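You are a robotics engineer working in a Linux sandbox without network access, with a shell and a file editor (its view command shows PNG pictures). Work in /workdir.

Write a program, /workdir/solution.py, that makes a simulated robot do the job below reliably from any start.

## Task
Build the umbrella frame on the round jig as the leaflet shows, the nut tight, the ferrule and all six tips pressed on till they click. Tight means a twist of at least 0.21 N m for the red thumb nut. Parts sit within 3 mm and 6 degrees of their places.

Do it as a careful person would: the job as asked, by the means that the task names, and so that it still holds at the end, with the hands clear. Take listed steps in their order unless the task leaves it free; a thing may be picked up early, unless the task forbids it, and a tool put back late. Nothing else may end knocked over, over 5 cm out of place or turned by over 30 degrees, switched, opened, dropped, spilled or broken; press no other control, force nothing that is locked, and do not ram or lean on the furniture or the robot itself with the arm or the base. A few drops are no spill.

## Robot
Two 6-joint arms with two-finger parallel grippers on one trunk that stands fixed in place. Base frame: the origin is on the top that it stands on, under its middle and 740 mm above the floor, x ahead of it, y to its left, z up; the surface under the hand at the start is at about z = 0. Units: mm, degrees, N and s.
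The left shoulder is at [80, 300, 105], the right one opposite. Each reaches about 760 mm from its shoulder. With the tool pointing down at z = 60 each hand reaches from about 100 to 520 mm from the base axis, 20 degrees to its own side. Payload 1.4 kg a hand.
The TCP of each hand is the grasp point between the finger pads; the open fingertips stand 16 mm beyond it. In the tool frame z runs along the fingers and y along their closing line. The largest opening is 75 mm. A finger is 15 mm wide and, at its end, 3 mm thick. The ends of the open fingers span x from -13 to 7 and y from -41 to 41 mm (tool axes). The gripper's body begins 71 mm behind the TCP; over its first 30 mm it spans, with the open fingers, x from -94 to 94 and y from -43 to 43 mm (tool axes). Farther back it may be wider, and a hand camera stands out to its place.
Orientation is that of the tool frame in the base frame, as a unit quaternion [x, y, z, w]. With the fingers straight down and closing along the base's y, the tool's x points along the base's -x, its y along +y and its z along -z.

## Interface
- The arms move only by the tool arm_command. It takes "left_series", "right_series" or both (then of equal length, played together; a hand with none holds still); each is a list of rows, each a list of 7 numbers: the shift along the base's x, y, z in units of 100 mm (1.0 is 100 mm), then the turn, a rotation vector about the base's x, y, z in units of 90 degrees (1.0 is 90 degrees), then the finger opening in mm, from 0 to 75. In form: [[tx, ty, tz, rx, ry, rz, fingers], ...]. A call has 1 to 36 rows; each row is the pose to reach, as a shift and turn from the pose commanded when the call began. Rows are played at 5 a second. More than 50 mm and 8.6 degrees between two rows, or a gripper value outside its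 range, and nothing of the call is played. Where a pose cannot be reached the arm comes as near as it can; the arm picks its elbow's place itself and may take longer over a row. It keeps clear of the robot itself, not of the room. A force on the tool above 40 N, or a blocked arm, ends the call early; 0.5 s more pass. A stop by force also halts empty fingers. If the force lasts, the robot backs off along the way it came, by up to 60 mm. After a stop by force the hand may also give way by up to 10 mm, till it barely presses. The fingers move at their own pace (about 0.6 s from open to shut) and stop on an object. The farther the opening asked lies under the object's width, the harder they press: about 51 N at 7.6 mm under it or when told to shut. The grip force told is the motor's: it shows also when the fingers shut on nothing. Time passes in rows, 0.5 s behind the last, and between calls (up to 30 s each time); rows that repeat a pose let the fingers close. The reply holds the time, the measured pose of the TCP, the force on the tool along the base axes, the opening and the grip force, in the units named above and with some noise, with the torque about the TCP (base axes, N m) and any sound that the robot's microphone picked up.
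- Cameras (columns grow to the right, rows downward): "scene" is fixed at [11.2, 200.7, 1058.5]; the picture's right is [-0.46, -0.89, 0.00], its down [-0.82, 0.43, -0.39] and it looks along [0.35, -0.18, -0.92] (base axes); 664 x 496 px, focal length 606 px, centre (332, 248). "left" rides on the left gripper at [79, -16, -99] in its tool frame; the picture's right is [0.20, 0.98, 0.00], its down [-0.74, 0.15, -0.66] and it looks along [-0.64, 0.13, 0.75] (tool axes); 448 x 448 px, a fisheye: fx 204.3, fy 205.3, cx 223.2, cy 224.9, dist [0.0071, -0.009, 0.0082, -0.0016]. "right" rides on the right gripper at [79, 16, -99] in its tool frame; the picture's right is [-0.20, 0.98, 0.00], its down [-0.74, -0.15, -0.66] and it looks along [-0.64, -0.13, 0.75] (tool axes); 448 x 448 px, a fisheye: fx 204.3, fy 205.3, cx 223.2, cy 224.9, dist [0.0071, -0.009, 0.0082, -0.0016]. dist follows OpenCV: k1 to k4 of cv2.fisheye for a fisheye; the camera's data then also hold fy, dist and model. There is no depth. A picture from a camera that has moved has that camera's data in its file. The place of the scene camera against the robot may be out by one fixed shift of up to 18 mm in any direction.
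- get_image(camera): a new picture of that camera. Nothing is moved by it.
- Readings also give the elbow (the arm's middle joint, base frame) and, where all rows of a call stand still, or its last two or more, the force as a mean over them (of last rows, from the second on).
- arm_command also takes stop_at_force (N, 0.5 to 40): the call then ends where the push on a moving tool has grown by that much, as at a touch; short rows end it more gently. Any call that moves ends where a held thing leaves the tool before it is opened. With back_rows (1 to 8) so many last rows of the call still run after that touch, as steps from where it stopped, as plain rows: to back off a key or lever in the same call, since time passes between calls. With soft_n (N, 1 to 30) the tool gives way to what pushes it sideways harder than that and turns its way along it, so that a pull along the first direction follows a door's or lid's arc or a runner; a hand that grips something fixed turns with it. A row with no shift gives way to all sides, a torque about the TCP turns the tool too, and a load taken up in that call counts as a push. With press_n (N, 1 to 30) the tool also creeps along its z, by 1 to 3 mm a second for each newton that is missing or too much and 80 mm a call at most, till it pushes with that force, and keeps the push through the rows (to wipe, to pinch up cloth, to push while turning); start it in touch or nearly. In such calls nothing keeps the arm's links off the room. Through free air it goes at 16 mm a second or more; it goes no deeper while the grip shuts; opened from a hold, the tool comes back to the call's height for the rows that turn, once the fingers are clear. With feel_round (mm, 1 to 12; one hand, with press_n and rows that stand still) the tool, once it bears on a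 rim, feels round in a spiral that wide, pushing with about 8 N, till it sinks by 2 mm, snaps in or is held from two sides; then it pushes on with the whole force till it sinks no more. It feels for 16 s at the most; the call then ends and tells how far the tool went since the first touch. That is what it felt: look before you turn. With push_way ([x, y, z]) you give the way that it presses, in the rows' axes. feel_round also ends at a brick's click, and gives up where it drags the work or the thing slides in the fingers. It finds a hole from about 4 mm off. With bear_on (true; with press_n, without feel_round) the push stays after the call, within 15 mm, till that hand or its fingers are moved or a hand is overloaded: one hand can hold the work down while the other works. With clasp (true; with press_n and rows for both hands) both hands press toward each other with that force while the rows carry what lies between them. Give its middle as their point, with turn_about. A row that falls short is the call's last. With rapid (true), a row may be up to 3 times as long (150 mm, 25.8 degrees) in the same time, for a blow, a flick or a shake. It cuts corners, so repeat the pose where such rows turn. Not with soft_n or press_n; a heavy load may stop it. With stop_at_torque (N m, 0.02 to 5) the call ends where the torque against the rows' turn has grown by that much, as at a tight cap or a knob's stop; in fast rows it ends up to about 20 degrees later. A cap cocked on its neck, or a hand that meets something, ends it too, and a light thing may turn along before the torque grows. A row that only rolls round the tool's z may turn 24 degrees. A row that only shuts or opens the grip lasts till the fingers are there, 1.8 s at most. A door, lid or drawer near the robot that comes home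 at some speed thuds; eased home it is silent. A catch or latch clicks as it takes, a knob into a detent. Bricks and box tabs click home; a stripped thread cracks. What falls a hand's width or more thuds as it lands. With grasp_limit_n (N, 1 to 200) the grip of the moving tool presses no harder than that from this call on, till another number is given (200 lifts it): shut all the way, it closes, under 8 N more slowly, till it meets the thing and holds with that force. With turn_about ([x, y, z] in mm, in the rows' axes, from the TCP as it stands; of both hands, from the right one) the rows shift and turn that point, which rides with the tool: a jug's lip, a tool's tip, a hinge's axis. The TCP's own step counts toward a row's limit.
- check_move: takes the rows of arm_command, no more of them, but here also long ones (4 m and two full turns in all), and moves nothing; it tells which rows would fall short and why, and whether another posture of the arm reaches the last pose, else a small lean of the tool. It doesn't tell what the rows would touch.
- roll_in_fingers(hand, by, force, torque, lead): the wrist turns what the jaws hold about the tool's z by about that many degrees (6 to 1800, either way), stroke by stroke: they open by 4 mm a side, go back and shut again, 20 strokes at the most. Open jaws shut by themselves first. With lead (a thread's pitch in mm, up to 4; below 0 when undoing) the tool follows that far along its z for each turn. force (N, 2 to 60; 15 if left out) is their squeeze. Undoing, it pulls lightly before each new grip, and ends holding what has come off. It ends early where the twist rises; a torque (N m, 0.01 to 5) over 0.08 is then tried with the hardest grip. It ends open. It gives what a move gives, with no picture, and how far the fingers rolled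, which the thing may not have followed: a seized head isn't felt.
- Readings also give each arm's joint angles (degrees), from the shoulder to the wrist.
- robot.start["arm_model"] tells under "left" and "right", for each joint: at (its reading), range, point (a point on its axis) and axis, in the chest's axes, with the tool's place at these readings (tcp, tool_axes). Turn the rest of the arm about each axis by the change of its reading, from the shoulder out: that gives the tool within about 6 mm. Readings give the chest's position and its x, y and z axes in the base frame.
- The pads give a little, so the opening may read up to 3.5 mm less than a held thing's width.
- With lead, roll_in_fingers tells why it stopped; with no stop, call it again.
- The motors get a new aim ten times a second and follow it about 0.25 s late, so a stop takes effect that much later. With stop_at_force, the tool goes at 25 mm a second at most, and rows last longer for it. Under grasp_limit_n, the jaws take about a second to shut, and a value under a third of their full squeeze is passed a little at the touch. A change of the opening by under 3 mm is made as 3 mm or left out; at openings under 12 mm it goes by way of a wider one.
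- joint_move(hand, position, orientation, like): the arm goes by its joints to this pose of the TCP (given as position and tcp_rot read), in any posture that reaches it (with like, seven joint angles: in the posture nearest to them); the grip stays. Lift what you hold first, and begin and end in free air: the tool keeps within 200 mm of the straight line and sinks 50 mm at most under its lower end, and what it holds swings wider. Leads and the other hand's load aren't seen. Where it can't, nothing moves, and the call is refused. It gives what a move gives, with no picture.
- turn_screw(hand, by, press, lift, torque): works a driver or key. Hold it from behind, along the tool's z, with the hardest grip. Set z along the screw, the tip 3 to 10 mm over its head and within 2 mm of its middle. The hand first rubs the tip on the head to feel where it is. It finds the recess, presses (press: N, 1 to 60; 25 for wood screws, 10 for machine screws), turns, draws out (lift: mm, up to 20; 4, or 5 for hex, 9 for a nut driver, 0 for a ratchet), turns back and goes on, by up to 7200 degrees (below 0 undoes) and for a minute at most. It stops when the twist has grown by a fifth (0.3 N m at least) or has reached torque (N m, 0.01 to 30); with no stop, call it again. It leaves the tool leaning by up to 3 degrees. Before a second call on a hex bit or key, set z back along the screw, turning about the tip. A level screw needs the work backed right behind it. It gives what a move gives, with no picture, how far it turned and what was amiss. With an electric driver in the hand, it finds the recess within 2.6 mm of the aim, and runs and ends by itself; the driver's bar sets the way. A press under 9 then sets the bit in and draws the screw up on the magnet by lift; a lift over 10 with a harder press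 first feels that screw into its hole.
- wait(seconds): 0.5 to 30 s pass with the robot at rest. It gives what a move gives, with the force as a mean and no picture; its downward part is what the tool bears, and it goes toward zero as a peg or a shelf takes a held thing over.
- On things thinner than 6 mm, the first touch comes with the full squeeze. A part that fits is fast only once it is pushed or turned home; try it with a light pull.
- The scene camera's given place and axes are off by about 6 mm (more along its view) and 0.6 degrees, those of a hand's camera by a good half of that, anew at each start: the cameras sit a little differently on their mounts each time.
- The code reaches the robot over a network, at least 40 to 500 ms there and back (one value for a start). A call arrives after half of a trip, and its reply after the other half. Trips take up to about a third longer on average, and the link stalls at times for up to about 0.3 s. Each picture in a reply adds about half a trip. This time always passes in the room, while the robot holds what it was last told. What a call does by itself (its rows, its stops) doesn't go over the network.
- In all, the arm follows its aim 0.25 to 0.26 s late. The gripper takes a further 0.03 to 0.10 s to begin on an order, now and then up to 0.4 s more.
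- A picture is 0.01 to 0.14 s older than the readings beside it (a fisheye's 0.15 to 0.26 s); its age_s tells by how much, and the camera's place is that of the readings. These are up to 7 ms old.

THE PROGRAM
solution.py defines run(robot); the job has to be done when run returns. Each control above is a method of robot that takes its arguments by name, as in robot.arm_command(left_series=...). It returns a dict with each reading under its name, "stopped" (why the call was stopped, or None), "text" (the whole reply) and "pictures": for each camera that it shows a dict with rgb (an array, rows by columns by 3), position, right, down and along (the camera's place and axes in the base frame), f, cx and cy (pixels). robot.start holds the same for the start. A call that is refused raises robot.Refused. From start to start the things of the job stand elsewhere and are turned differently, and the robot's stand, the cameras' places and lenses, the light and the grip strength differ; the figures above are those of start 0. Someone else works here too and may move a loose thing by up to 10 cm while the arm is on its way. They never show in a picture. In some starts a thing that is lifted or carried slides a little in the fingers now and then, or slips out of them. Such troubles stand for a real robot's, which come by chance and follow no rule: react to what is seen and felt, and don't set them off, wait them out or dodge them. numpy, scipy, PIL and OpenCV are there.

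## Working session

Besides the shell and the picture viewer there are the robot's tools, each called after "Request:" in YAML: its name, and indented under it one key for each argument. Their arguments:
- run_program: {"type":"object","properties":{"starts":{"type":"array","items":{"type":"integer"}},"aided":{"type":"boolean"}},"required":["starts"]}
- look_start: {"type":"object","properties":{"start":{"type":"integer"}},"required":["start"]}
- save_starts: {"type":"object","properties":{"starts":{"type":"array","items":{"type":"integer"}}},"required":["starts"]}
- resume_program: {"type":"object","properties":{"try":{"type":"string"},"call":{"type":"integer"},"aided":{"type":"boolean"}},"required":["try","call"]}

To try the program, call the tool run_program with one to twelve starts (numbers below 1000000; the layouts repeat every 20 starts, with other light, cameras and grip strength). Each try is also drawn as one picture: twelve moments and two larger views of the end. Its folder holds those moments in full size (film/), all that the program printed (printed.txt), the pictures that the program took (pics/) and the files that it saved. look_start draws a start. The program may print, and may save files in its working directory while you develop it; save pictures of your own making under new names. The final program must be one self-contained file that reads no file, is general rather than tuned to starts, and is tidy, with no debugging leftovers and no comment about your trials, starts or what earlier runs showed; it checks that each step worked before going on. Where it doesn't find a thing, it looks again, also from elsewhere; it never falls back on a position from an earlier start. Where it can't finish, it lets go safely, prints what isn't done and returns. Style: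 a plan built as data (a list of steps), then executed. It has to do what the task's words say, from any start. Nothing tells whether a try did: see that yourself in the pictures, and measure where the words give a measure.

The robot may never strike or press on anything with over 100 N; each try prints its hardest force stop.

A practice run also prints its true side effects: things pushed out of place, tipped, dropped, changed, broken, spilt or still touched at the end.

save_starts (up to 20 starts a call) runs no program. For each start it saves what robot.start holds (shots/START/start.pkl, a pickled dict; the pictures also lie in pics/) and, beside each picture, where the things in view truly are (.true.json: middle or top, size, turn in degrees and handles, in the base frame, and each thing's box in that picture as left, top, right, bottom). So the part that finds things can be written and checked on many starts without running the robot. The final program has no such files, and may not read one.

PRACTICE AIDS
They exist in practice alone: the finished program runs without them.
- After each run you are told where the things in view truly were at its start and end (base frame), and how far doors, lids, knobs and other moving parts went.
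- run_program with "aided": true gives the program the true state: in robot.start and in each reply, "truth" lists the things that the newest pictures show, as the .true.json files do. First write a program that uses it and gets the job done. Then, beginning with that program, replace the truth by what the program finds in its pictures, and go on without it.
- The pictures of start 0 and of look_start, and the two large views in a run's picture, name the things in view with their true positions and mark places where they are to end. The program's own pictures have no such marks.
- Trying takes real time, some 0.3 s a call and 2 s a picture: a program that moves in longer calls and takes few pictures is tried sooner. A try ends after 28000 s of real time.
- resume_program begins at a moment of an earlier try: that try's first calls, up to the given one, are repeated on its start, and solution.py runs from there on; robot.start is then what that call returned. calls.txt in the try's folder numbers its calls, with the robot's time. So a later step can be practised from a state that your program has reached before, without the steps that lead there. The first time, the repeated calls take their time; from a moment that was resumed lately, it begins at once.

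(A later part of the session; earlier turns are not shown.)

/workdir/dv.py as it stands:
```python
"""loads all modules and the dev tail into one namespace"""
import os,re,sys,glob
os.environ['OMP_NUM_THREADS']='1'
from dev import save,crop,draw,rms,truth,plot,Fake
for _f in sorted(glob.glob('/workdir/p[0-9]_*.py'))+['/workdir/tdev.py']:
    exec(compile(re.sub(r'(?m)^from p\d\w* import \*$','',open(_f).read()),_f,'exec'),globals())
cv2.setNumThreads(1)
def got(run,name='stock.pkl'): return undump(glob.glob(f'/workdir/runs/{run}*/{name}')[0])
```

Request:
run_program:
  starts: [159,161,143,144,145,146,147,148,149,150,151,152]

```text
start 159: the program ran to its end; ended at 1363 s after 632 calls; force stops 0; side effects: none; picture: runs/061_start159/film.png
truly, at the start (base frame, mm): umbrella shaft middle [465.0, 302.0, 81.0], turned -100.0 degrees; black runner middle [292.0, 207.0, 16.0], turned 19.0 degrees; cream spacer middle [210.0, 124.0, 10.0], turned -68.0 degrees; white crown middle [231.0, 335.0, 8.0], turned 16.0 degrees; black rib middle [232.0, -333.0, 20.0], turned 78.0 degrees; black rib middle [268.0, -344.0, 20.0], turned 78.0 degrees; black rib middle [305.0, -354.0, 20.0], turned 78.0 degrees; black rib middle [343.0, -356.0, 20.0], turned 78.0 degrees; black rib middle [380.0, -367.0, 20.0], turned 78.0 degrees; black rib middle [417.0, -377.0, 20.0], turned 78.0 degrees; black cover middle [210.0, -28.0, 4.0], turned -3.0 degrees; blue washer middle [306.0, 370.0, 4.0], turned -37.0 degrees; yellow tip middle [459.0, 257.0, 16.0], turned -100.0 degrees; yellow tip middle [453.0, 225.0, 16.0], turned -100.0 degrees; yellow tip middle [448.0, 192.0, 16.0], turned -100.0 degrees; yellow tip middle [442.0, 160.0, 16.0], turned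 -100.0 degrees
truly, at the end (base frame, mm): umbrella shaft middle [360.0, -50.0, 85.0], turned -148.0 degrees; black runner middle [360.0, -50.0, 62.0], turned -26.0 degrees; cream spacer middle [360.0, -51.0, 88.0], turned -68.0 degrees; white crown middle [360.0, -50.0, 106.0], turned -90.0 degrees; black rib middle [289.0, -9.0, 109.0], turned 138.0 degrees; black rib middle [289.0, -91.0, 109.0], turned -173.0 degrees; black rib middle [431.0, -9.0, 109.0], turned 53.0 degrees; black rib middle [360.0, -132.0, 109.0], turned -102.0 degrees; black rib middle [360.0, 32.0, 109.0], turned 104.0 degrees; black rib middle [431.0, -91.0, 109.0], turned -20.0 degrees; black cover middle [360.0, -50.0, 118.0], turned -6.0 degrees; blue washer middle [359.0, -50.0, 126.0], turned 125.0 degrees; yellow tip middle [459.0, 257.0, 16.0], turned -100.0 degrees; yellow tip middle [453.0, 225.0, 16.0], turned -100.0 degrees; yellow tip middle [447.0, 192.0, 16.0], turned -100.0 degrees; yellow tip middle [442.0, 160.0, 16.0], turned -100.0 degrees
ferrule: the ferrule is not where it was seen
ferrule: no grip serves for the ferrule
ferrule: no grip serves for the ferrule
ferrule: no grip serves for the ferrule
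ferrule: no grip serves for the ferrule
Not done: ferrule, ferrule home, tip 1, tip 2, tip 3, tip 4, tip 5, tip 6, ribs straight
real 1560 cpu 133

start 161: the program ran to its end; ended at 1785 s after 855 calls; force stops 0; side effects: none; picture: runs/061_start161/film.png
truly, at the start (base frame, mm): umbrella shaft middle [456.0, 440.0, 81.0], turned -88.0 degrees; black runner middle [142.0, 190.0, 16.0], turned -33.0 degrees; cream spacer middle [201.0, -40.0, 10.0], turned 4.0 degrees; white crown middle [243.0, 182.0, 8.0], turned 24.0 degrees; black rib middle [192.0, -248.0, 20.0], turned 100.0 degrees; black rib middle [230.0, -245.0, 20.0], turned 100.0 degrees; black rib middle [268.0, -241.0, 20.0], turned 100.0 degrees; black rib middle [305.0, -229.0, 20.0], turned 100.0 degrees; black rib middle [342.0, -225.0, 20.0], turned 100.0 degrees; black rib middle [380.0, -222.0, 20.0], turned 100.0 degrees; black cover middle [235.0, 358.0, 4.0], turned 97.0 degrees; blue washer middle [336.0, 353.0, 4.0], turned 125.0 degrees; yellow tip middle [460.0, 395.0, 16.0], turned -88.0 degrees; yellow tip middle [461.0, 362.0, 16.0], turned -88.0 degrees; yellow tip middle [462.0, 329.0, 16.0], turned -88.0 degrees; yellow tip middle [464.0, 296.0, 16.0], turned -88.0 degrees
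truly, at the end (base frame, mm): black runner middle [360.0, 0.0, 62.0], turned -78.0 degrees; white crown middle [360.0, 0.0, 106.0], turned 29.0 degrees; black rib middle [431.0, 41.0, 109.0], turned 4.0 degrees; black rib middle [288.0, 41.0, 109.0], turned 148.0 degrees; black rib middle [288.0, -40.0, 109.0], turned -139.0 degrees; black rib middle [360.0, 82.0, 109.0], turned 78.0 degrees; black rib middle [359.0, -82.0, 109.0], turned -67.0 degrees; black rib middle [430.0, -42.0, 109.0], turned -40.0 degrees; black cover middle [360.0, 0.0, 118.0], turned 4.0 degrees; blue washer middle [360.0, 1.0, 126.0], turned 61.0 degrees; yellow tip middle [487.0, -76.0, 109.0], turned -120.0 degrees; yellow tip middle [230.0, -72.0, 109.0], turned 119.0 degrees; yellow tip middle [489.0, 73.0, 109.0], turned -60.0 degrees; yellow tip middle [360.0, 149.0, 109.0], turned 0.0 degrees; yellow tip middle [230.0, 74.0, 109.0], turned 60.0 degrees; yellow tip middle [359.0, -148.0, 109.0], turned -180.0 degrees
spacer: the spacer is not where it was seen
The umbrella frame is built.
real 2051 cpu 185

start 143: the program ran to its end; ended at 1815 s after 871 calls; force stops 0; side effects: none; picture: runs/061_start143/film.png
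truly, at the start (base frame, mm): umbrella shaft middle [366.0, 216.0, 81.0], turned -90.0 degrees; black runner middle [207.0, -23.0, 16.0], turned -21.0 degrees; cream spacer middle [285.0, 175.0, 10.0], turned 79.0 degrees; white crown middle [136.0, 83.0, 8.0], turned 47.0 degrees; black rib middle [198.0, -432.0, 20.0], turned 117.0 degrees; black rib middle [233.0, -417.0, 20.0], turned 117.0 degrees; black rib middle [269.0, -403.0, 20.0], turned 117.0 degrees; black rib middle [300.0, -381.0, 20.0], turned 117.0 degrees; black rib middle [335.0, -366.0, 20.0], turned 117.0 degrees; black rib middle [370.0, -352.0, 20.0], turned 117.0 degrees; black cover middle [226.0, 171.0, 4.0], turned 100.0 degrees; blue washer middle [483.0, 3.0, 4.0], turned -173.0 degrees; yellow tip middle [367.0, 171.0, 16.0], turned -90.0 degrees; yellow tip middle [367.0, 138.0, 16.0], turned -90.0 degrees; yellow tip middle [367.0, 105.0, 16.0], turned -90.0 degrees; yellow tip middle [367.0, 72.0, 16.0], turned -90.0 degrees
truly, at the end (base frame, mm): black runner middle [360.0, -149.0, 62.0], turned -63.0 degrees; cream spacer middle [360.0, -149.0, 88.0], turned 51.0 degrees; white crown middle [360.0, -150.0, 106.0], turned -31.0 degrees; black rib middle [289.0, -107.0, 109.0], turned 142.0 degrees; black rib middle [432.0, -109.0, 109.0], turned 13.0 degrees; black rib middle [360.0, -67.0, 109.0], turned 81.0 degrees; black rib middle [288.0, -190.0, 109.0], turned -130.0 degrees; black rib middle [359.0, -231.0, 109.0], turned 30.0 degrees; black rib middle [430.0, -191.0, 109.0], turned 87.0 degrees; black cover middle [360.0, -149.0, 118.0], turned 57.0 degrees; blue washer middle [360.0, -149.0, 126.0], turned -130.0 degrees; yellow tip middle [230.0, -223.0, 109.0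], turned 120.0 degrees; yellow tip middle [232.0, -73.0, 109.0], turned 59.0 degrees; yellow tip middle [488.0, -225.0, 109.0], turned -120.0 degrees; yellow tip middle [359.0, -298.0, 109.0], turned 180.0 degrees; yellow tip middle [360.0, 0.0, 109.0], turned 0.0 degrees
The umbrella frame is built.
real 2169 cpu 179

start 144: the program ran to its end; ended at 1947 s after 842 calls; force stops 0; side effects: none; picture: runs/061_start144/film.png
truly, at the start (base frame, mm): umbrella shaft middle [434.0, 383.0, 81.0], turned -104.0 degrees; black runner middle [309.0, 79.0, 16.0], turned 150.0 degrees; cream spacer middle [431.0, 117.0, 10.0], turned 18.0 degrees; white crown middle [95.0, 81.0, 8.0], turned -157.0 degrees; black rib middle [242.0, -379.0, 20.0], turned 109.0 degrees; black rib middle [279.0, -370.0, 20.0], turned 109.0 degrees; black rib middle [316.0, -361.0, 20.0], turned 109.0 degrees; black rib middle [350.0, -343.0, 20.0], turned 109.0 degrees; black rib middle [387.0, -334.0, 20.0], turned 109.0 degrees; black rib middle [424.0, -324.0, 20.0], turned 109.0 degrees; black cover middle [175.0, 188.0, 4.0], turned 5.0 degrees; blue washer middle [580.0, 213.0, 4.0], turned -142.0 degrees; yellow tip middle [424.0, 339.0, 16.0], turned -104.0 degrees; yellow tip middle [416.0, 307.0, 16.0], turned -104.0 degrees; yellow tip middle [408.0, 275.0, 16.0], turned -104.0 degrees; yellow tip middle [400.0, 243.0, 16.0], turned -104.0 degrees
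truly, at the end (base frame, mm): black runner middle [360.0, -50.0, 62.0], turned 136.0 degrees; cream spacer middle [359.0, -50.0, 88.0], turned -13.0 degrees; white crown middle [359.0, -50.0, 106.0], turned -91.0 degrees; black rib middle [431.0, -10.0, 109.0], turned 171.0 degrees; black rib middle [361.0, 33.0, 109.0], turned 81.0 degrees; black rib middle [288.0, -7.0, 109.0], turned 161.0 degrees; black rib middle [360.0, -131.0, 109.0], turned 112.0 degrees; black rib middle [430.0, -90.0, 109.0], turned 160.0 degrees; black rib middle [288.0, -91.0, 109.0], turned -138.0 degrees; black cover middle [359.0, -49.0, 118.0], turned -25.0 degrees; blue washer middle [359.0, -50.0, 126.0], turned -124.0 degrees; yellow tip middle [488.0, -124.0, 109.0], turned -120.0 degrees; yellow tip middle [362.0, -198.0, 109.0], turned 180.0 degrees; yellow tip middle [231.0, -125.0, 109.0], turned 121.0 degrees; yellow tip middle [361.0, 100.0, 109.0], turned -1.0 degrees; yellow tip middle [489.0, 22.0, 109.0], turned -61.0 degrees
The umbrella frame is built.
real 2209 cpu 186

start 145: the program ran to its end; ended at 1681 s after 855 calls; force stops 0; side effects: none; picture: runs/061_start145/film.png
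truly, at the start (base frame, mm): umbrella shaft middle [455.0, 350.0, 81.0], turned -93.0 degrees; black runner middle [181.0, -78.0, 16.0], turned -119.0 degrees; cream spacer middle [230.0, 142.0, 10.0], turned 14.0 degrees; white crown middle [337.0, 315.0, 8.0], turned -171.0 degrees; black rib middle [282.0, -259.0, 20.0], turned 64.0 degrees; black rib middle [315.0, -278.0, 20.0], turned 64.0 degrees; black rib middle [348.0, -298.0, 20.0], turned 64.0 degrees; black rib middle [385.0, -309.0, 20.0], turned 64.0 degrees; black rib middle [418.0, -328.0, 20.0], turned 64.0 degrees; black rib middle [451.0, -347.0, 20.0], turned 64.0 degrees; black cover middle [298.0, 155.0, 4.0], turned -118.0 degrees; blue washer middle [526.0, 259.0, 4.0], turned -25.0 degrees; yellow tip middle [454.0, 305.0, 16.0], turned -93.0 degrees; yellow tip middle [452.0, 272.0, 16.0], turned -93.0 degrees; yellow tip middle [450.0, 240.0, 16.0], turned -93.0 degrees; yellow tip middle [448.0, 207.0, 16.0], turned -93.0 degrees
truly, at the end (base frame, mm): black runner middle [360.0, -49.0, 62.0], turned -178.0 degrees; cream spacer middle [360.0, -49.0, 88.0], turned -36.0 degrees; white crown middle [360.0, -50.0, 106.0], turned 151.0 degrees; black rib middle [360.0, 33.0, 109.0], turned 99.0 degrees; black rib middle [289.0, -10.0, 109.0], turned 144.0 degrees; black rib middle [289.0, -91.0, 109.0], turned 2.0 degrees; black rib middle [361.0, -131.0, 109.0], turned -176.0 degrees; black rib middle [432.0, -91.0, 109.0], turned -40.0 degrees; black rib middle [432.0, -9.0, 109.0], turned 16.0 degrees; black cover middle [360.0, -50.0, 118.0], turned -134.0 degrees; blue washer middle [360.0, -50.0, 126.0], turned -70.0 degrees; yellow tip middle [360.0, 99.0, 109.0], turned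 0.0 degrees; yellow tip middle [490.0, 24.0, 109.0], turned -61.0 degrees; yellow tip middle [231.0, 23.0, 109.0], turned 61.0 degrees; yellow tip middle [232.0, -124.0, 109.0], turned 120.0 degrees; yellow tip middle [362.0, -198.0, 109.0], turned -179.0 degrees
spacer: the spacer is not where it was seen
The umbrella frame is built.
real 1952 cpu 174

start 146: the program ran to its end; ended at 1750 s after 867 calls; force stops 0; side effects: none; picture: runs/061_start146/film.png
truly, at the start (base frame, mm): umbrella shaft middle [378.0, 367.0, 81.0], turned -80.0 degrees; black runner middle [424.0, 449.0, 16.0], turned -42.0 degrees; cream spacer middle [195.0, 182.0, 10.0], turned -30.0 degrees; white crown middle [121.0, 174.0, 8.0], turned -106.0 degrees; black rib middle [254.0, -286.0, 20.0], turned 91.0 degrees; black rib middle [292.0, -289.0, 20.0], turned 91.0 degrees; black rib middle [330.0, -291.0, 20.0], turned 91.0 degrees; black rib middle [368.0, -284.0, 20.0], turned 91.0 degrees; black rib middle [406.0, -286.0, 20.0], turned 91.0 degrees; black rib middle [444.0, -288.0, 20.0], turned 91.0 degrees; black cover middle [270.0, 227.0, 4.0], turned -159.0 degrees; blue washer middle [460.0, 46.0, 4.0], turned -160.0 degrees; yellow tip middle [387.0, 323.0, 16.0], turned -80.0 degrees; yellow tip middle [393.0, 291.0, 16.0], turned -80.0 degrees; yellow tip middle [399.0, 258.0, 16.0], turned -80.0 degrees; yellow tip middle [405.0, 226.0, 16.0], turned -80.0 degrees
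truly, at the end (base frame, mm): black runner middle [360.0, -49.0, 62.0], turned -119.0 degrees; cream spacer middle [360.0, -49.0, 88.0], turned -77.0 degrees; white crown middle [360.0, -50.0, 106.0], turned -150.0 degrees; black rib middle [289.0, -9.0, 109.0], turned 137.0 degrees; black rib middle [360.0, 32.0, 109.0], turned 74.0 degrees; black rib middle [288.0, -91.0, 109.0], turned -159.0 degrees; black rib middle [360.0, -132.0, 109.0], turned -76.0 degrees; black rib middle [431.0, -10.0, 109.0], turned 42.0 degrees; black rib middle [431.0, -91.0, 109.0], turned -13.0 degrees; black cover middle [360.0, -50.0, 118.0], turned 168.0 degrees; blue washer middle [360.0, -50.0, 126.0], turned 138.0 degrees; yellow tip middle [489.0, 23.0, 109.0], turned -61.0 degrees; yellow tip middle [361.0, 99.0, 109.0], turned 0.0 degrees; yellow tip middle [231.0, 24.0, 109.0], turned 60.0 degrees; yellow tip middle [230.0, -124.0, 109.0], turned 120.0 degrees; yellow tip middle [361.0, -199.0, 109.0], turned -179.0 degrees
crown: the right arm was stopped: row 2 (row 2: the arm would meet the robot's body; short by 3.0 mm and 0.0 degrees)
crown: the crown is not where it was seen
The umbrella frame is built.
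real 2029 cpu 185

start 147: the program ran to its end; ended at 1595 s after 826 calls; force stops 0; side effects: none; picture: runs/061_start147/film.png
truly, at the start (base frame, mm): umbrella shaft middle [454.0, 326.0, 81.0], turned -91.0 degrees; black runner middle [614.0, 314.0, 16.0], turned -87.0 degrees; cream spacer middle [366.0, 81.0, 10.0], turned -85.0 degrees; white crown middle [228.0, 137.0, 8.0], turned -34.0 degrees; black rib middle [269.0, -308.0, 20.0], turned 89.0 degrees; black rib middle [307.0, -311.0, 20.0], turned 89.0 degrees; black rib middle [345.0, -315.0, 20.0], turned 89.0 degrees; black rib middle [383.0, -309.0, 20.0], turned 89.0 degrees; black rib middle [421.0, -313.0, 20.0], turned 89.0 degrees; black rib middle [459.0, -316.0, 20.0], turned 89.0 degrees; black cover middle [312.0, 328.0, 4.0], turned -117.0 degrees; blue washer middle [192.0, -137.0, 4.0], turned -168.0 degrees; yellow tip middle [455.0, 281.0, 16.0], turned -91.0 degrees; yellow tip middle [454.0, 248.0, 16.0], turned -91.0 degrees; yellow tip middle [453.0, 215.0, 16.0], turned -91.0 degrees; yellow tip middle [453.0, 182.0, 16.0], turned -91.0 degrees
truly, at the end (base frame, mm): black runner middle [360.0, -50.0, 62.0], turned -146.0 degrees; cream spacer middle [360.0, -50.0, 88.0], turned -53.0 degrees; white crown middle [360.0, -50.0, 106.0], turned -31.0 degrees; black rib middle [431.0, -9.0, 109.0], turned 34.0 degrees; black rib middle [360.0, 32.0, 109.0], turned 102.0 degrees; black rib middle [289.0, -9.0, 109.0], turned 163.0 degrees; black rib middle [289.0, -91.0, 109.0], turned -154.0 degrees; black rib middle [359.0, -132.0, 109.0], turned -104.0 degrees; black rib middle [431.0, -92.0, 109.0], turned -40.0 degrees; black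 cover middle [359.0, -50.0, 118.0], turned -161.0 degrees; blue washer middle [359.0, -50.0, 126.0], turned -167.0 degrees; yellow tip middle [359.0, 99.0, 109.0], turned 1.0 degrees; yellow tip middle [231.0, 24.0, 109.0], turned 60.0 degrees; yellow tip middle [231.0, -125.0, 109.0], turned 120.0 degrees; yellow tip middle [359.0, -199.0, 109.0], turned -179.0 degrees; yellow tip middle [489.0, -126.0, 109.0], turned -120.0 degrees
The umbrella frame is built.
real 1920 cpu 175

start 148: the program ran to its end; ended at 1946 s after 986 calls; force stops 0; side effects: none; picture: runs/061_start148/film.png
truly, at the start (base frame, mm): umbrella shaft middle [436.0, 387.0, 81.0], turned -98.0 degrees; black runner middle [173.0, 245.0, 16.0], turned 6.0 degrees; cream spacer middle [345.0, 274.0, 10.0], turned -59.0 degrees; white crown middle [194.0, 73.0, 8.0], turned 48.0 degrees; black rib middle [292.0, -410.0, 20.0], turned 121.0 degrees; black rib middle [326.0, -393.0, 20.0], turned 121.0 degrees; black rib middle [360.0, -376.0, 20.0], turned 121.0 degrees; black rib middle [390.0, -351.0, 20.0], turned 121.0 degrees; black rib middle [424.0, -334.0, 20.0], turned 121.0 degrees; black rib middle [458.0, -317.0, 20.0], turned 121.0 degrees; black cover middle [448.0, 82.0, 4.0], turned 76.0 degrees; blue washer middle [632.0, 252.0, 4.0], turned 115.0 degrees; yellow tip middle [431.0, 342.0, 16.0], turned -98.0 degrees; yellow tip middle [426.0, 309.0, 16.0], turned -98.0 degrees; yellow tip middle [422.0, 277.0, 16.0], turned -98.0 degrees; yellow tip middle [418.0, 244.0, 16.0], turned -98.0 degrees
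truly, at the end (base frame, mm): black runner middle [360.0, -50.0, 62.0], turned -51.0 degrees; cream spacer middle [360.0, -51.0, 88.0], turned -120.0 degrees; white crown middle [360.0, -50.0, 106.0], turned 30.0 degrees; black rib middle [431.0, -9.0, 109.0], turned 37.0 degrees; black rib middle [360.0, 32.0, 109.0], turned 103.0 degrees; black rib middle [289.0, -8.0, 109.0], turned 164.0 degrees; black rib middle [289.0, -91.0, 109.0], turned -160.0 degrees; black rib middle [360.0, -132.0, 109.0], turned -105.0 degrees; black rib middle [431.0, -90.0, 109.0], turned -44.0 degrees; black cover middle [361.0, -50.0, 118.0], turned 96.0 degrees; blue washer middle [359.0, -49.0, 126.0], turned -139.0 degrees; yellow tip middle [489.0, -124.0, 109.0], turned -120.0 degrees; yellow tip middle [232.0, -125.0, 109.0], turned 121.0 degrees; yellow tip middle [489.0, 24.0, 109.0], turned -60.0 degrees; yellow tip middle [231.0, 25.0, 109.0], turned 60.0 degrees; yellow tip middle [360.0, -198.0, 109.0], turned 180.0 degrees
nut: the nut is not where it was seen
The umbrella frame is built.
real 2299 cpu 201

start 149: the program ran to its end; ended at 2201 s after 1131 calls; force stops 0; side effects: none; picture: runs/061_start149/film.png
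truly, at the start (base frame, mm): umbrella shaft middle [450.0, 328.0, 81.0], turned -90.0 degrees; black runner middle [168.0, -178.0, 16.0], turned 56.0 degrees; cream spacer middle [281.0, 242.0, 10.0], turned 117.0 degrees; white crown middle [151.0, 38.0, 8.0], turned 75.0 degrees; black rib middle [159.0, -440.0, 20.0], turned 106.0 degrees; black rib middle [196.0, -432.0, 20.0], turned 106.0 degrees; black rib middle [233.0, -425.0, 20.0], turned 106.0 degrees; black rib middle [268.0, -409.0, 20.0], turned 106.0 degrees; black rib middle [306.0, -402.0, 20.0], turned 106.0 degrees; black rib middle [343.0, -394.0, 20.0], turned 106.0 degrees; black cover middle [349.0, 229.0, 4.0], turned -129.0 degrees; blue washer middle [226.0, 167.0, 4.0], turned -110.0 degrees; yellow tip middle [451.0, 283.0, 16.0], turned -90.0 degrees; yellow tip middle [451.0, 250.0, 16.0], turned -90.0 degrees; yellow tip middle [451.0, 217.0, 16.0], turned -90.0 degrees; yellow tip middle [451.0, 184.0, 16.0], turned -90.0 degrees
truly, at the end (base frame, mm): black runner middle [310.0, -100.0, 62.0], turned 73.0 degrees; cream spacer middle [310.0, -100.0, 88.0], turned 73.0 degrees; white crown middle [310.0, -100.0, 106.0], turned 30.0 degrees; black rib middle [380.0, -140.0, 109.0], turned -133.0 degrees; black rib middle [381.0, -59.0, 109.0], turned 14.0 degrees; black rib middle [311.0, -17.0, 109.0], turned 82.0 degrees; black rib middle [239.0, -58.0, 109.0], turned 148.0 degrees; black rib middle [310.0, -181.0, 109.0], turned 44.0 degrees; black rib middle [239.0, -141.0, 109.0], turned -128.0 degrees; black cover middle [309.0, -99.0, 118.0], turned -174.0 degrees; blue washer middle [309.0, -99.0, 126.0], turned -110.0 degrees; yellow tip middle [439.0, -26.0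, 109.0], turned -60.0 degrees; yellow tip middle [438.0, -174.0, 109.0], turned -121.0 degrees; yellow tip middle [311.0, -248.0, 109.0], turned -180.0 degrees; yellow tip middle [181.0, -174.0, 109.0], turned 120.0 degrees; red thumb nut middle [310.0, -99.0, 136.0], turned -73.0 degrees
rib 6: the rib is not where it was seen
tip 3: the left arm was stopped: stopped in row 21 (left hand): the held thing left the tool; the commanded pose is now the measured one
tip 5: no grip serves for the tip 5
tip 6: the tip is not where it was seen
tip 6: the tip does not go on
tip 6: the tip does not go on
tip 6: the tip is not where it was seen
The umbrella frame is built.
real 2551 cpu 282

start 150: the program ran to its end; ended at 2122 s after 922 calls; force stops 0; side effects: none; picture: runs/061_start150/film.png
truly, at the start (base frame, mm): umbrella shaft middle [372.0, 376.0, 81.0], turned -79.0 degrees; black runner middle [396.0, 78.0, 16.0], turned 26.0 degrees; cream spacer middle [453.0, -65.0, 10.0], turned 118.0 degrees; white crown middle [191.0, 363.0, 8.0], turned -92.0 degrees; black rib middle [218.0, -340.0, 20.0], turned 119.0 degrees; black rib middle [253.0, -324.0, 20.0], turned 119.0 degrees; black rib middle [287.0, -309.0, 20.0], turned 119.0 degrees; black rib middle [318.0, -285.0, 20.0], turned 119.0 degrees; black rib middle [352.0, -269.0, 20.0], turned 119.0 degrees; black rib middle [387.0, -254.0, 20.0], turned 119.0 degrees; black cover middle [192.0, 95.0, 4.0], turned 16.0 degrees; blue washer middle [47.0, 78.0, 4.0], turned 26.0 degrees; yellow tip middle [381.0, 332.0, 16.0], turned -79.0 degrees; yellow tip middle [387.0, 299.0, 16.0], turned -79.0 degrees; yellow tip middle [394.0, 267.0, 16.0], turned -79.0 degrees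; yellow tip middle [400.0, 235.0, 16.0], turned -79.0 degrees
truly, at the end (base frame, mm): black runner middle [310.0, -50.0, 62.0], turned 11.0 degrees; white crown middle [310.0, -50.0, 106.0], turned -91.0 degrees; black rib middle [381.0, -8.0, 109.0], turned 37.0 degrees; black rib middle [311.0, 32.0, 109.0], turned 103.0 degrees; black rib middle [239.0, -8.0, 109.0], turned 161.0 degrees; black rib middle [311.0, -132.0, 109.0], turned -105.0 degrees; black rib middle [381.0, -91.0, 109.0], turned -40.0 degrees; black rib middle [239.0, -91.0, 109.0], turned -157.0 degrees; black cover middle [310.0, -49.0, 118.0], turned 28.0 degrees; blue washer middle [311.0, -50.0, 126.0], turned 135.0 degrees; yellow tip middle [438.0, 26.0, 109.0], turned -59.0 degrees; yellow tip middle [312.0, 99.0, 109.0], turned 0.0 degrees; yellow tip middle [182.0, 26.0, 109.0], turned 59.0 degrees; yellow tip middle [182.0, -125.0, 109.0], turned 121.0 degrees; yellow tip middle [311.0, -198.0, 109.0], turned -179.0 degrees; yellow tip middle [439.0, -124.0, 109.0], turned -117.0 degrees
The umbrella frame is built.
real 2315 cpu 202

start 151: the program ran to its end; ended at 1957 s after 968 calls; force stops 0; side effects: none; picture: runs/061_start151/film.png
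truly, at the start (base frame, mm): umbrella shaft middle [361.0, 350.0, 81.0], turned -85.0 degrees; black runner middle [463.0, -9.0, 16.0], turned -24.0 degrees; cream spacer middle [386.0, 51.0, 10.0], turned 24.0 degrees; white crown middle [462.0, 110.0, 8.0], turned -2.0 degrees; black rib middle [283.0, -338.0, 20.0], turned 85.0 degrees; black rib middle [321.0, -344.0, 20.0], turned 85.0 degrees; black rib middle [359.0, -351.0, 20.0], turned 85.0 degrees; black rib middle [397.0, -348.0, 20.0], turned 85.0 degrees; black rib middle [434.0, -354.0, 20.0], turned 85.0 degrees; black rib middle [472.0, -361.0, 20.0], turned 85.0 degrees; black cover middle [139.0, -137.0, 4.0], turned 157.0 degrees; blue washer middle [286.0, 203.0, 4.0], turned -28.0 degrees; yellow tip middle [366.0, 305.0, 16.0], turned -85.0 degrees; yellow tip middle [369.0, 272.0, 16.0], turned -85.0 degrees; yellow tip middle [372.0, 239.0, 16.0], turned -85.0 degrees; yellow tip middle [374.0, 206.0, 16.0], turned -85.0 degrees
truly, at the end (base frame, mm): black runner middle [360.0, -100.0, 62.0], turned 5.0 degrees; cream spacer middle [360.0, -100.0, 88.0], turned -9.0 degrees; white crown middle [360.0, -100.0, 106.0], turned 30.0 degrees; black rib middle [431.0, -59.0, 109.0], turned 17.0 degrees; black rib middle [289.0, -59.0, 109.0], turned 163.0 degrees; black rib middle [289.0, -141.0, 109.0], turned -136.0 degrees; black rib middle [360.0, -18.0, 109.0], turned 89.0 degrees; black rib middle [360.0, -182.0, 109.0], turned -89.0 degrees; black rib middle [430.0, -141.0, 109.0], turned -39.0 degrees; black cover middle [360.0, -100.0, 118.0], turned 156.0 degrees; blue washer middle [360.0, -100.0, 126.0], turned -58.0 degrees; yellow tip middle [489.0, -26.0, 109.0], turned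 -60.0 degrees; yellow tip middle [231.0, -175.0, 109.0], turned 120.0 degrees; yellow tip middle [487.0, -176.0, 109.0], turned 61.0 degrees; yellow tip middle [360.0, -249.0, 109.0], turned 180.0 degrees; yellow tip middle [231.0, -27.0, 109.0], turned 60.0 degrees
tip 5: the right arm cannot reach along its way
tip 5: the tip is not where it was seen
The umbrella frame is built.
real 2364 cpu 226

start 152: the program ran to its end; ended at 1927 s after 889 calls; force stops 0; side effects: none; picture: runs/061_start152/film.png
truly, at the start (base frame, mm): umbrella shaft middle [405.0, 315.0, 81.0], turned -97.0 degrees; black runner middle [204.0, -19.0, 16.0], turned -97.0 degrees; cream spacer middle [224.0, 180.0, 10.0], turned 168.0 degrees; white crown middle [458.0, 454.0, 8.0], turned 104.0 degrees; black rib middle [212.0, -204.0, 20.0], turned 75.0 degrees; black rib middle [248.0, -216.0, 20.0], turned 75.0 degrees; black rib middle [284.0, -229.0, 20.0], turned 75.0 degrees; black rib middle [322.0, -233.0, 20.0], turned 75.0 degrees; black rib middle [358.0, -245.0, 20.0], turned 75.0 degrees; black rib middle [394.0, -258.0, 20.0], turned 75.0 degrees; black cover middle [590.0, 237.0, 4.0], turned 71.0 degrees; blue washer middle [305.0, 200.0, 4.0], turned -131.0 degrees; yellow tip middle [401.0, 270.0, 16.0], turned -97.0 degrees; yellow tip middle [397.0, 238.0, 16.0], turned -97.0 degrees; yellow tip middle [393.0, 205.0, 16.0], turned -97.0 degrees; yellow tip middle [389.0, 172.0, 16.0], turned -97.0 degrees
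truly, at the end (base frame, mm): black runner middle [360.0, -50.0, 62.0], turned -125.0 degrees; white crown middle [360.0, -50.0, 106.0], turned 29.0 degrees; black rib middle [432.0, -9.0, 109.0], turned 40.0 degrees; black rib middle [361.0, 32.0, 109.0], turned 101.0 degrees; black rib middle [289.0, -91.0, 109.0], turned -163.0 degrees; black rib middle [430.0, -92.0, 109.0], turned -37.0 degrees; black rib middle [359.0, -132.0, 109.0], turned -103.0 degrees; black rib middle [289.0, -9.0, 109.0], turned 157.0 degrees; black cover middle [360.0, -50.0, 118.0], turned 27.0 degrees; blue washer middle [360.0, -50.0, 126.0], turned 169.0 degrees; yellow tip middle [489.0, 24.0, 109.0], turned -60.0 degrees; yellow tip middle [361.0, 99.0, 109.0], turned 0.0 degrees; yellow tip middle [231.0, 25.0, 109.0], turned 60.0 degrees; yellow tip middle [358.0, -198.0, 109.0], turned 179.0 degrees; yellow tip middle [487.0, -127.0, 109.0], turned -118.0 degrees; red thumb nut middle [360.0, -50.0, 136.0], turned 177.0 degrees
The umbrella frame is built.
real 2164 cpu 194
```

```bash
cd /workdir && grep -n "SETBACK" -B6 -A14 runs/061_start159/say.txt | cut -c1-220 | head -120; cat q39.py; ls runs/061_start159 | head -40
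```

```text
195-  untwist -2.3 [0.03, 0.05, -0.03] None
196-  swings 507 [-6.6, -7.4, -2.7, -7.1, -9.7, -1.5]
197-  untwist -2.7 [0.11, 0.0, -0.15] None
198-  swings 509 [-1.2, -1.1, -2.0, -2.7, -4.4, 3.5]
199-  untwist -0.6 [0.03, -0.04, -0.24] None
200-DONE nut tight 512 1086.4
201:SETBACK ferrule 515 the ferrule is not where it was seen
202:SETBACK ferrule 573 no grip serves for the ferrule
203:SETBACK ferrule 623 no grip serves for the ferrule
204:SETBACK ferrule 627 no grip serves for the ferrule
205:SETBACK ferrule 631 no grip serves for the ferrule
from dv import *
from PIL import Image,ImageDraw
P={p.call:p for p in got(sys.argv[1],'pics.pkl')}
cs=[int(a) for a in sys.argv[2:]]; n=min(4,len(cs))
W=Image.new('RGB',(448*n,448*((len(cs)+n-1)//n)))
for i,c in enumerate(cs):
    im=Image.fromarray(P[c].rgb); ImageDraw.Draw(im).text((5,5),str(c),fill=(255,255,0)); W.paste(im,(448*(i%n),448*(i//n)))
W.save('v/a.png')
calls.txt
cover.pkl
crown.pkl
fail515.pkl
fail573.pkl
fail623.pkl
fail627.pkl
fail631.pkl
film
film.png
log.pkl
lookround.pkl
nut.pkl
nuttight.pkl
pics
pics.pkl
printed.txt
rib1.pkl
rib2.pkl
rib3.pkl
rib4.pkl
rib5.pkl
rib6.pkl
roomfortheribs.pkl
runner.pkl
say.txt
shaft.pkl
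solution.py
spacer.pkl
washer.pkl
```

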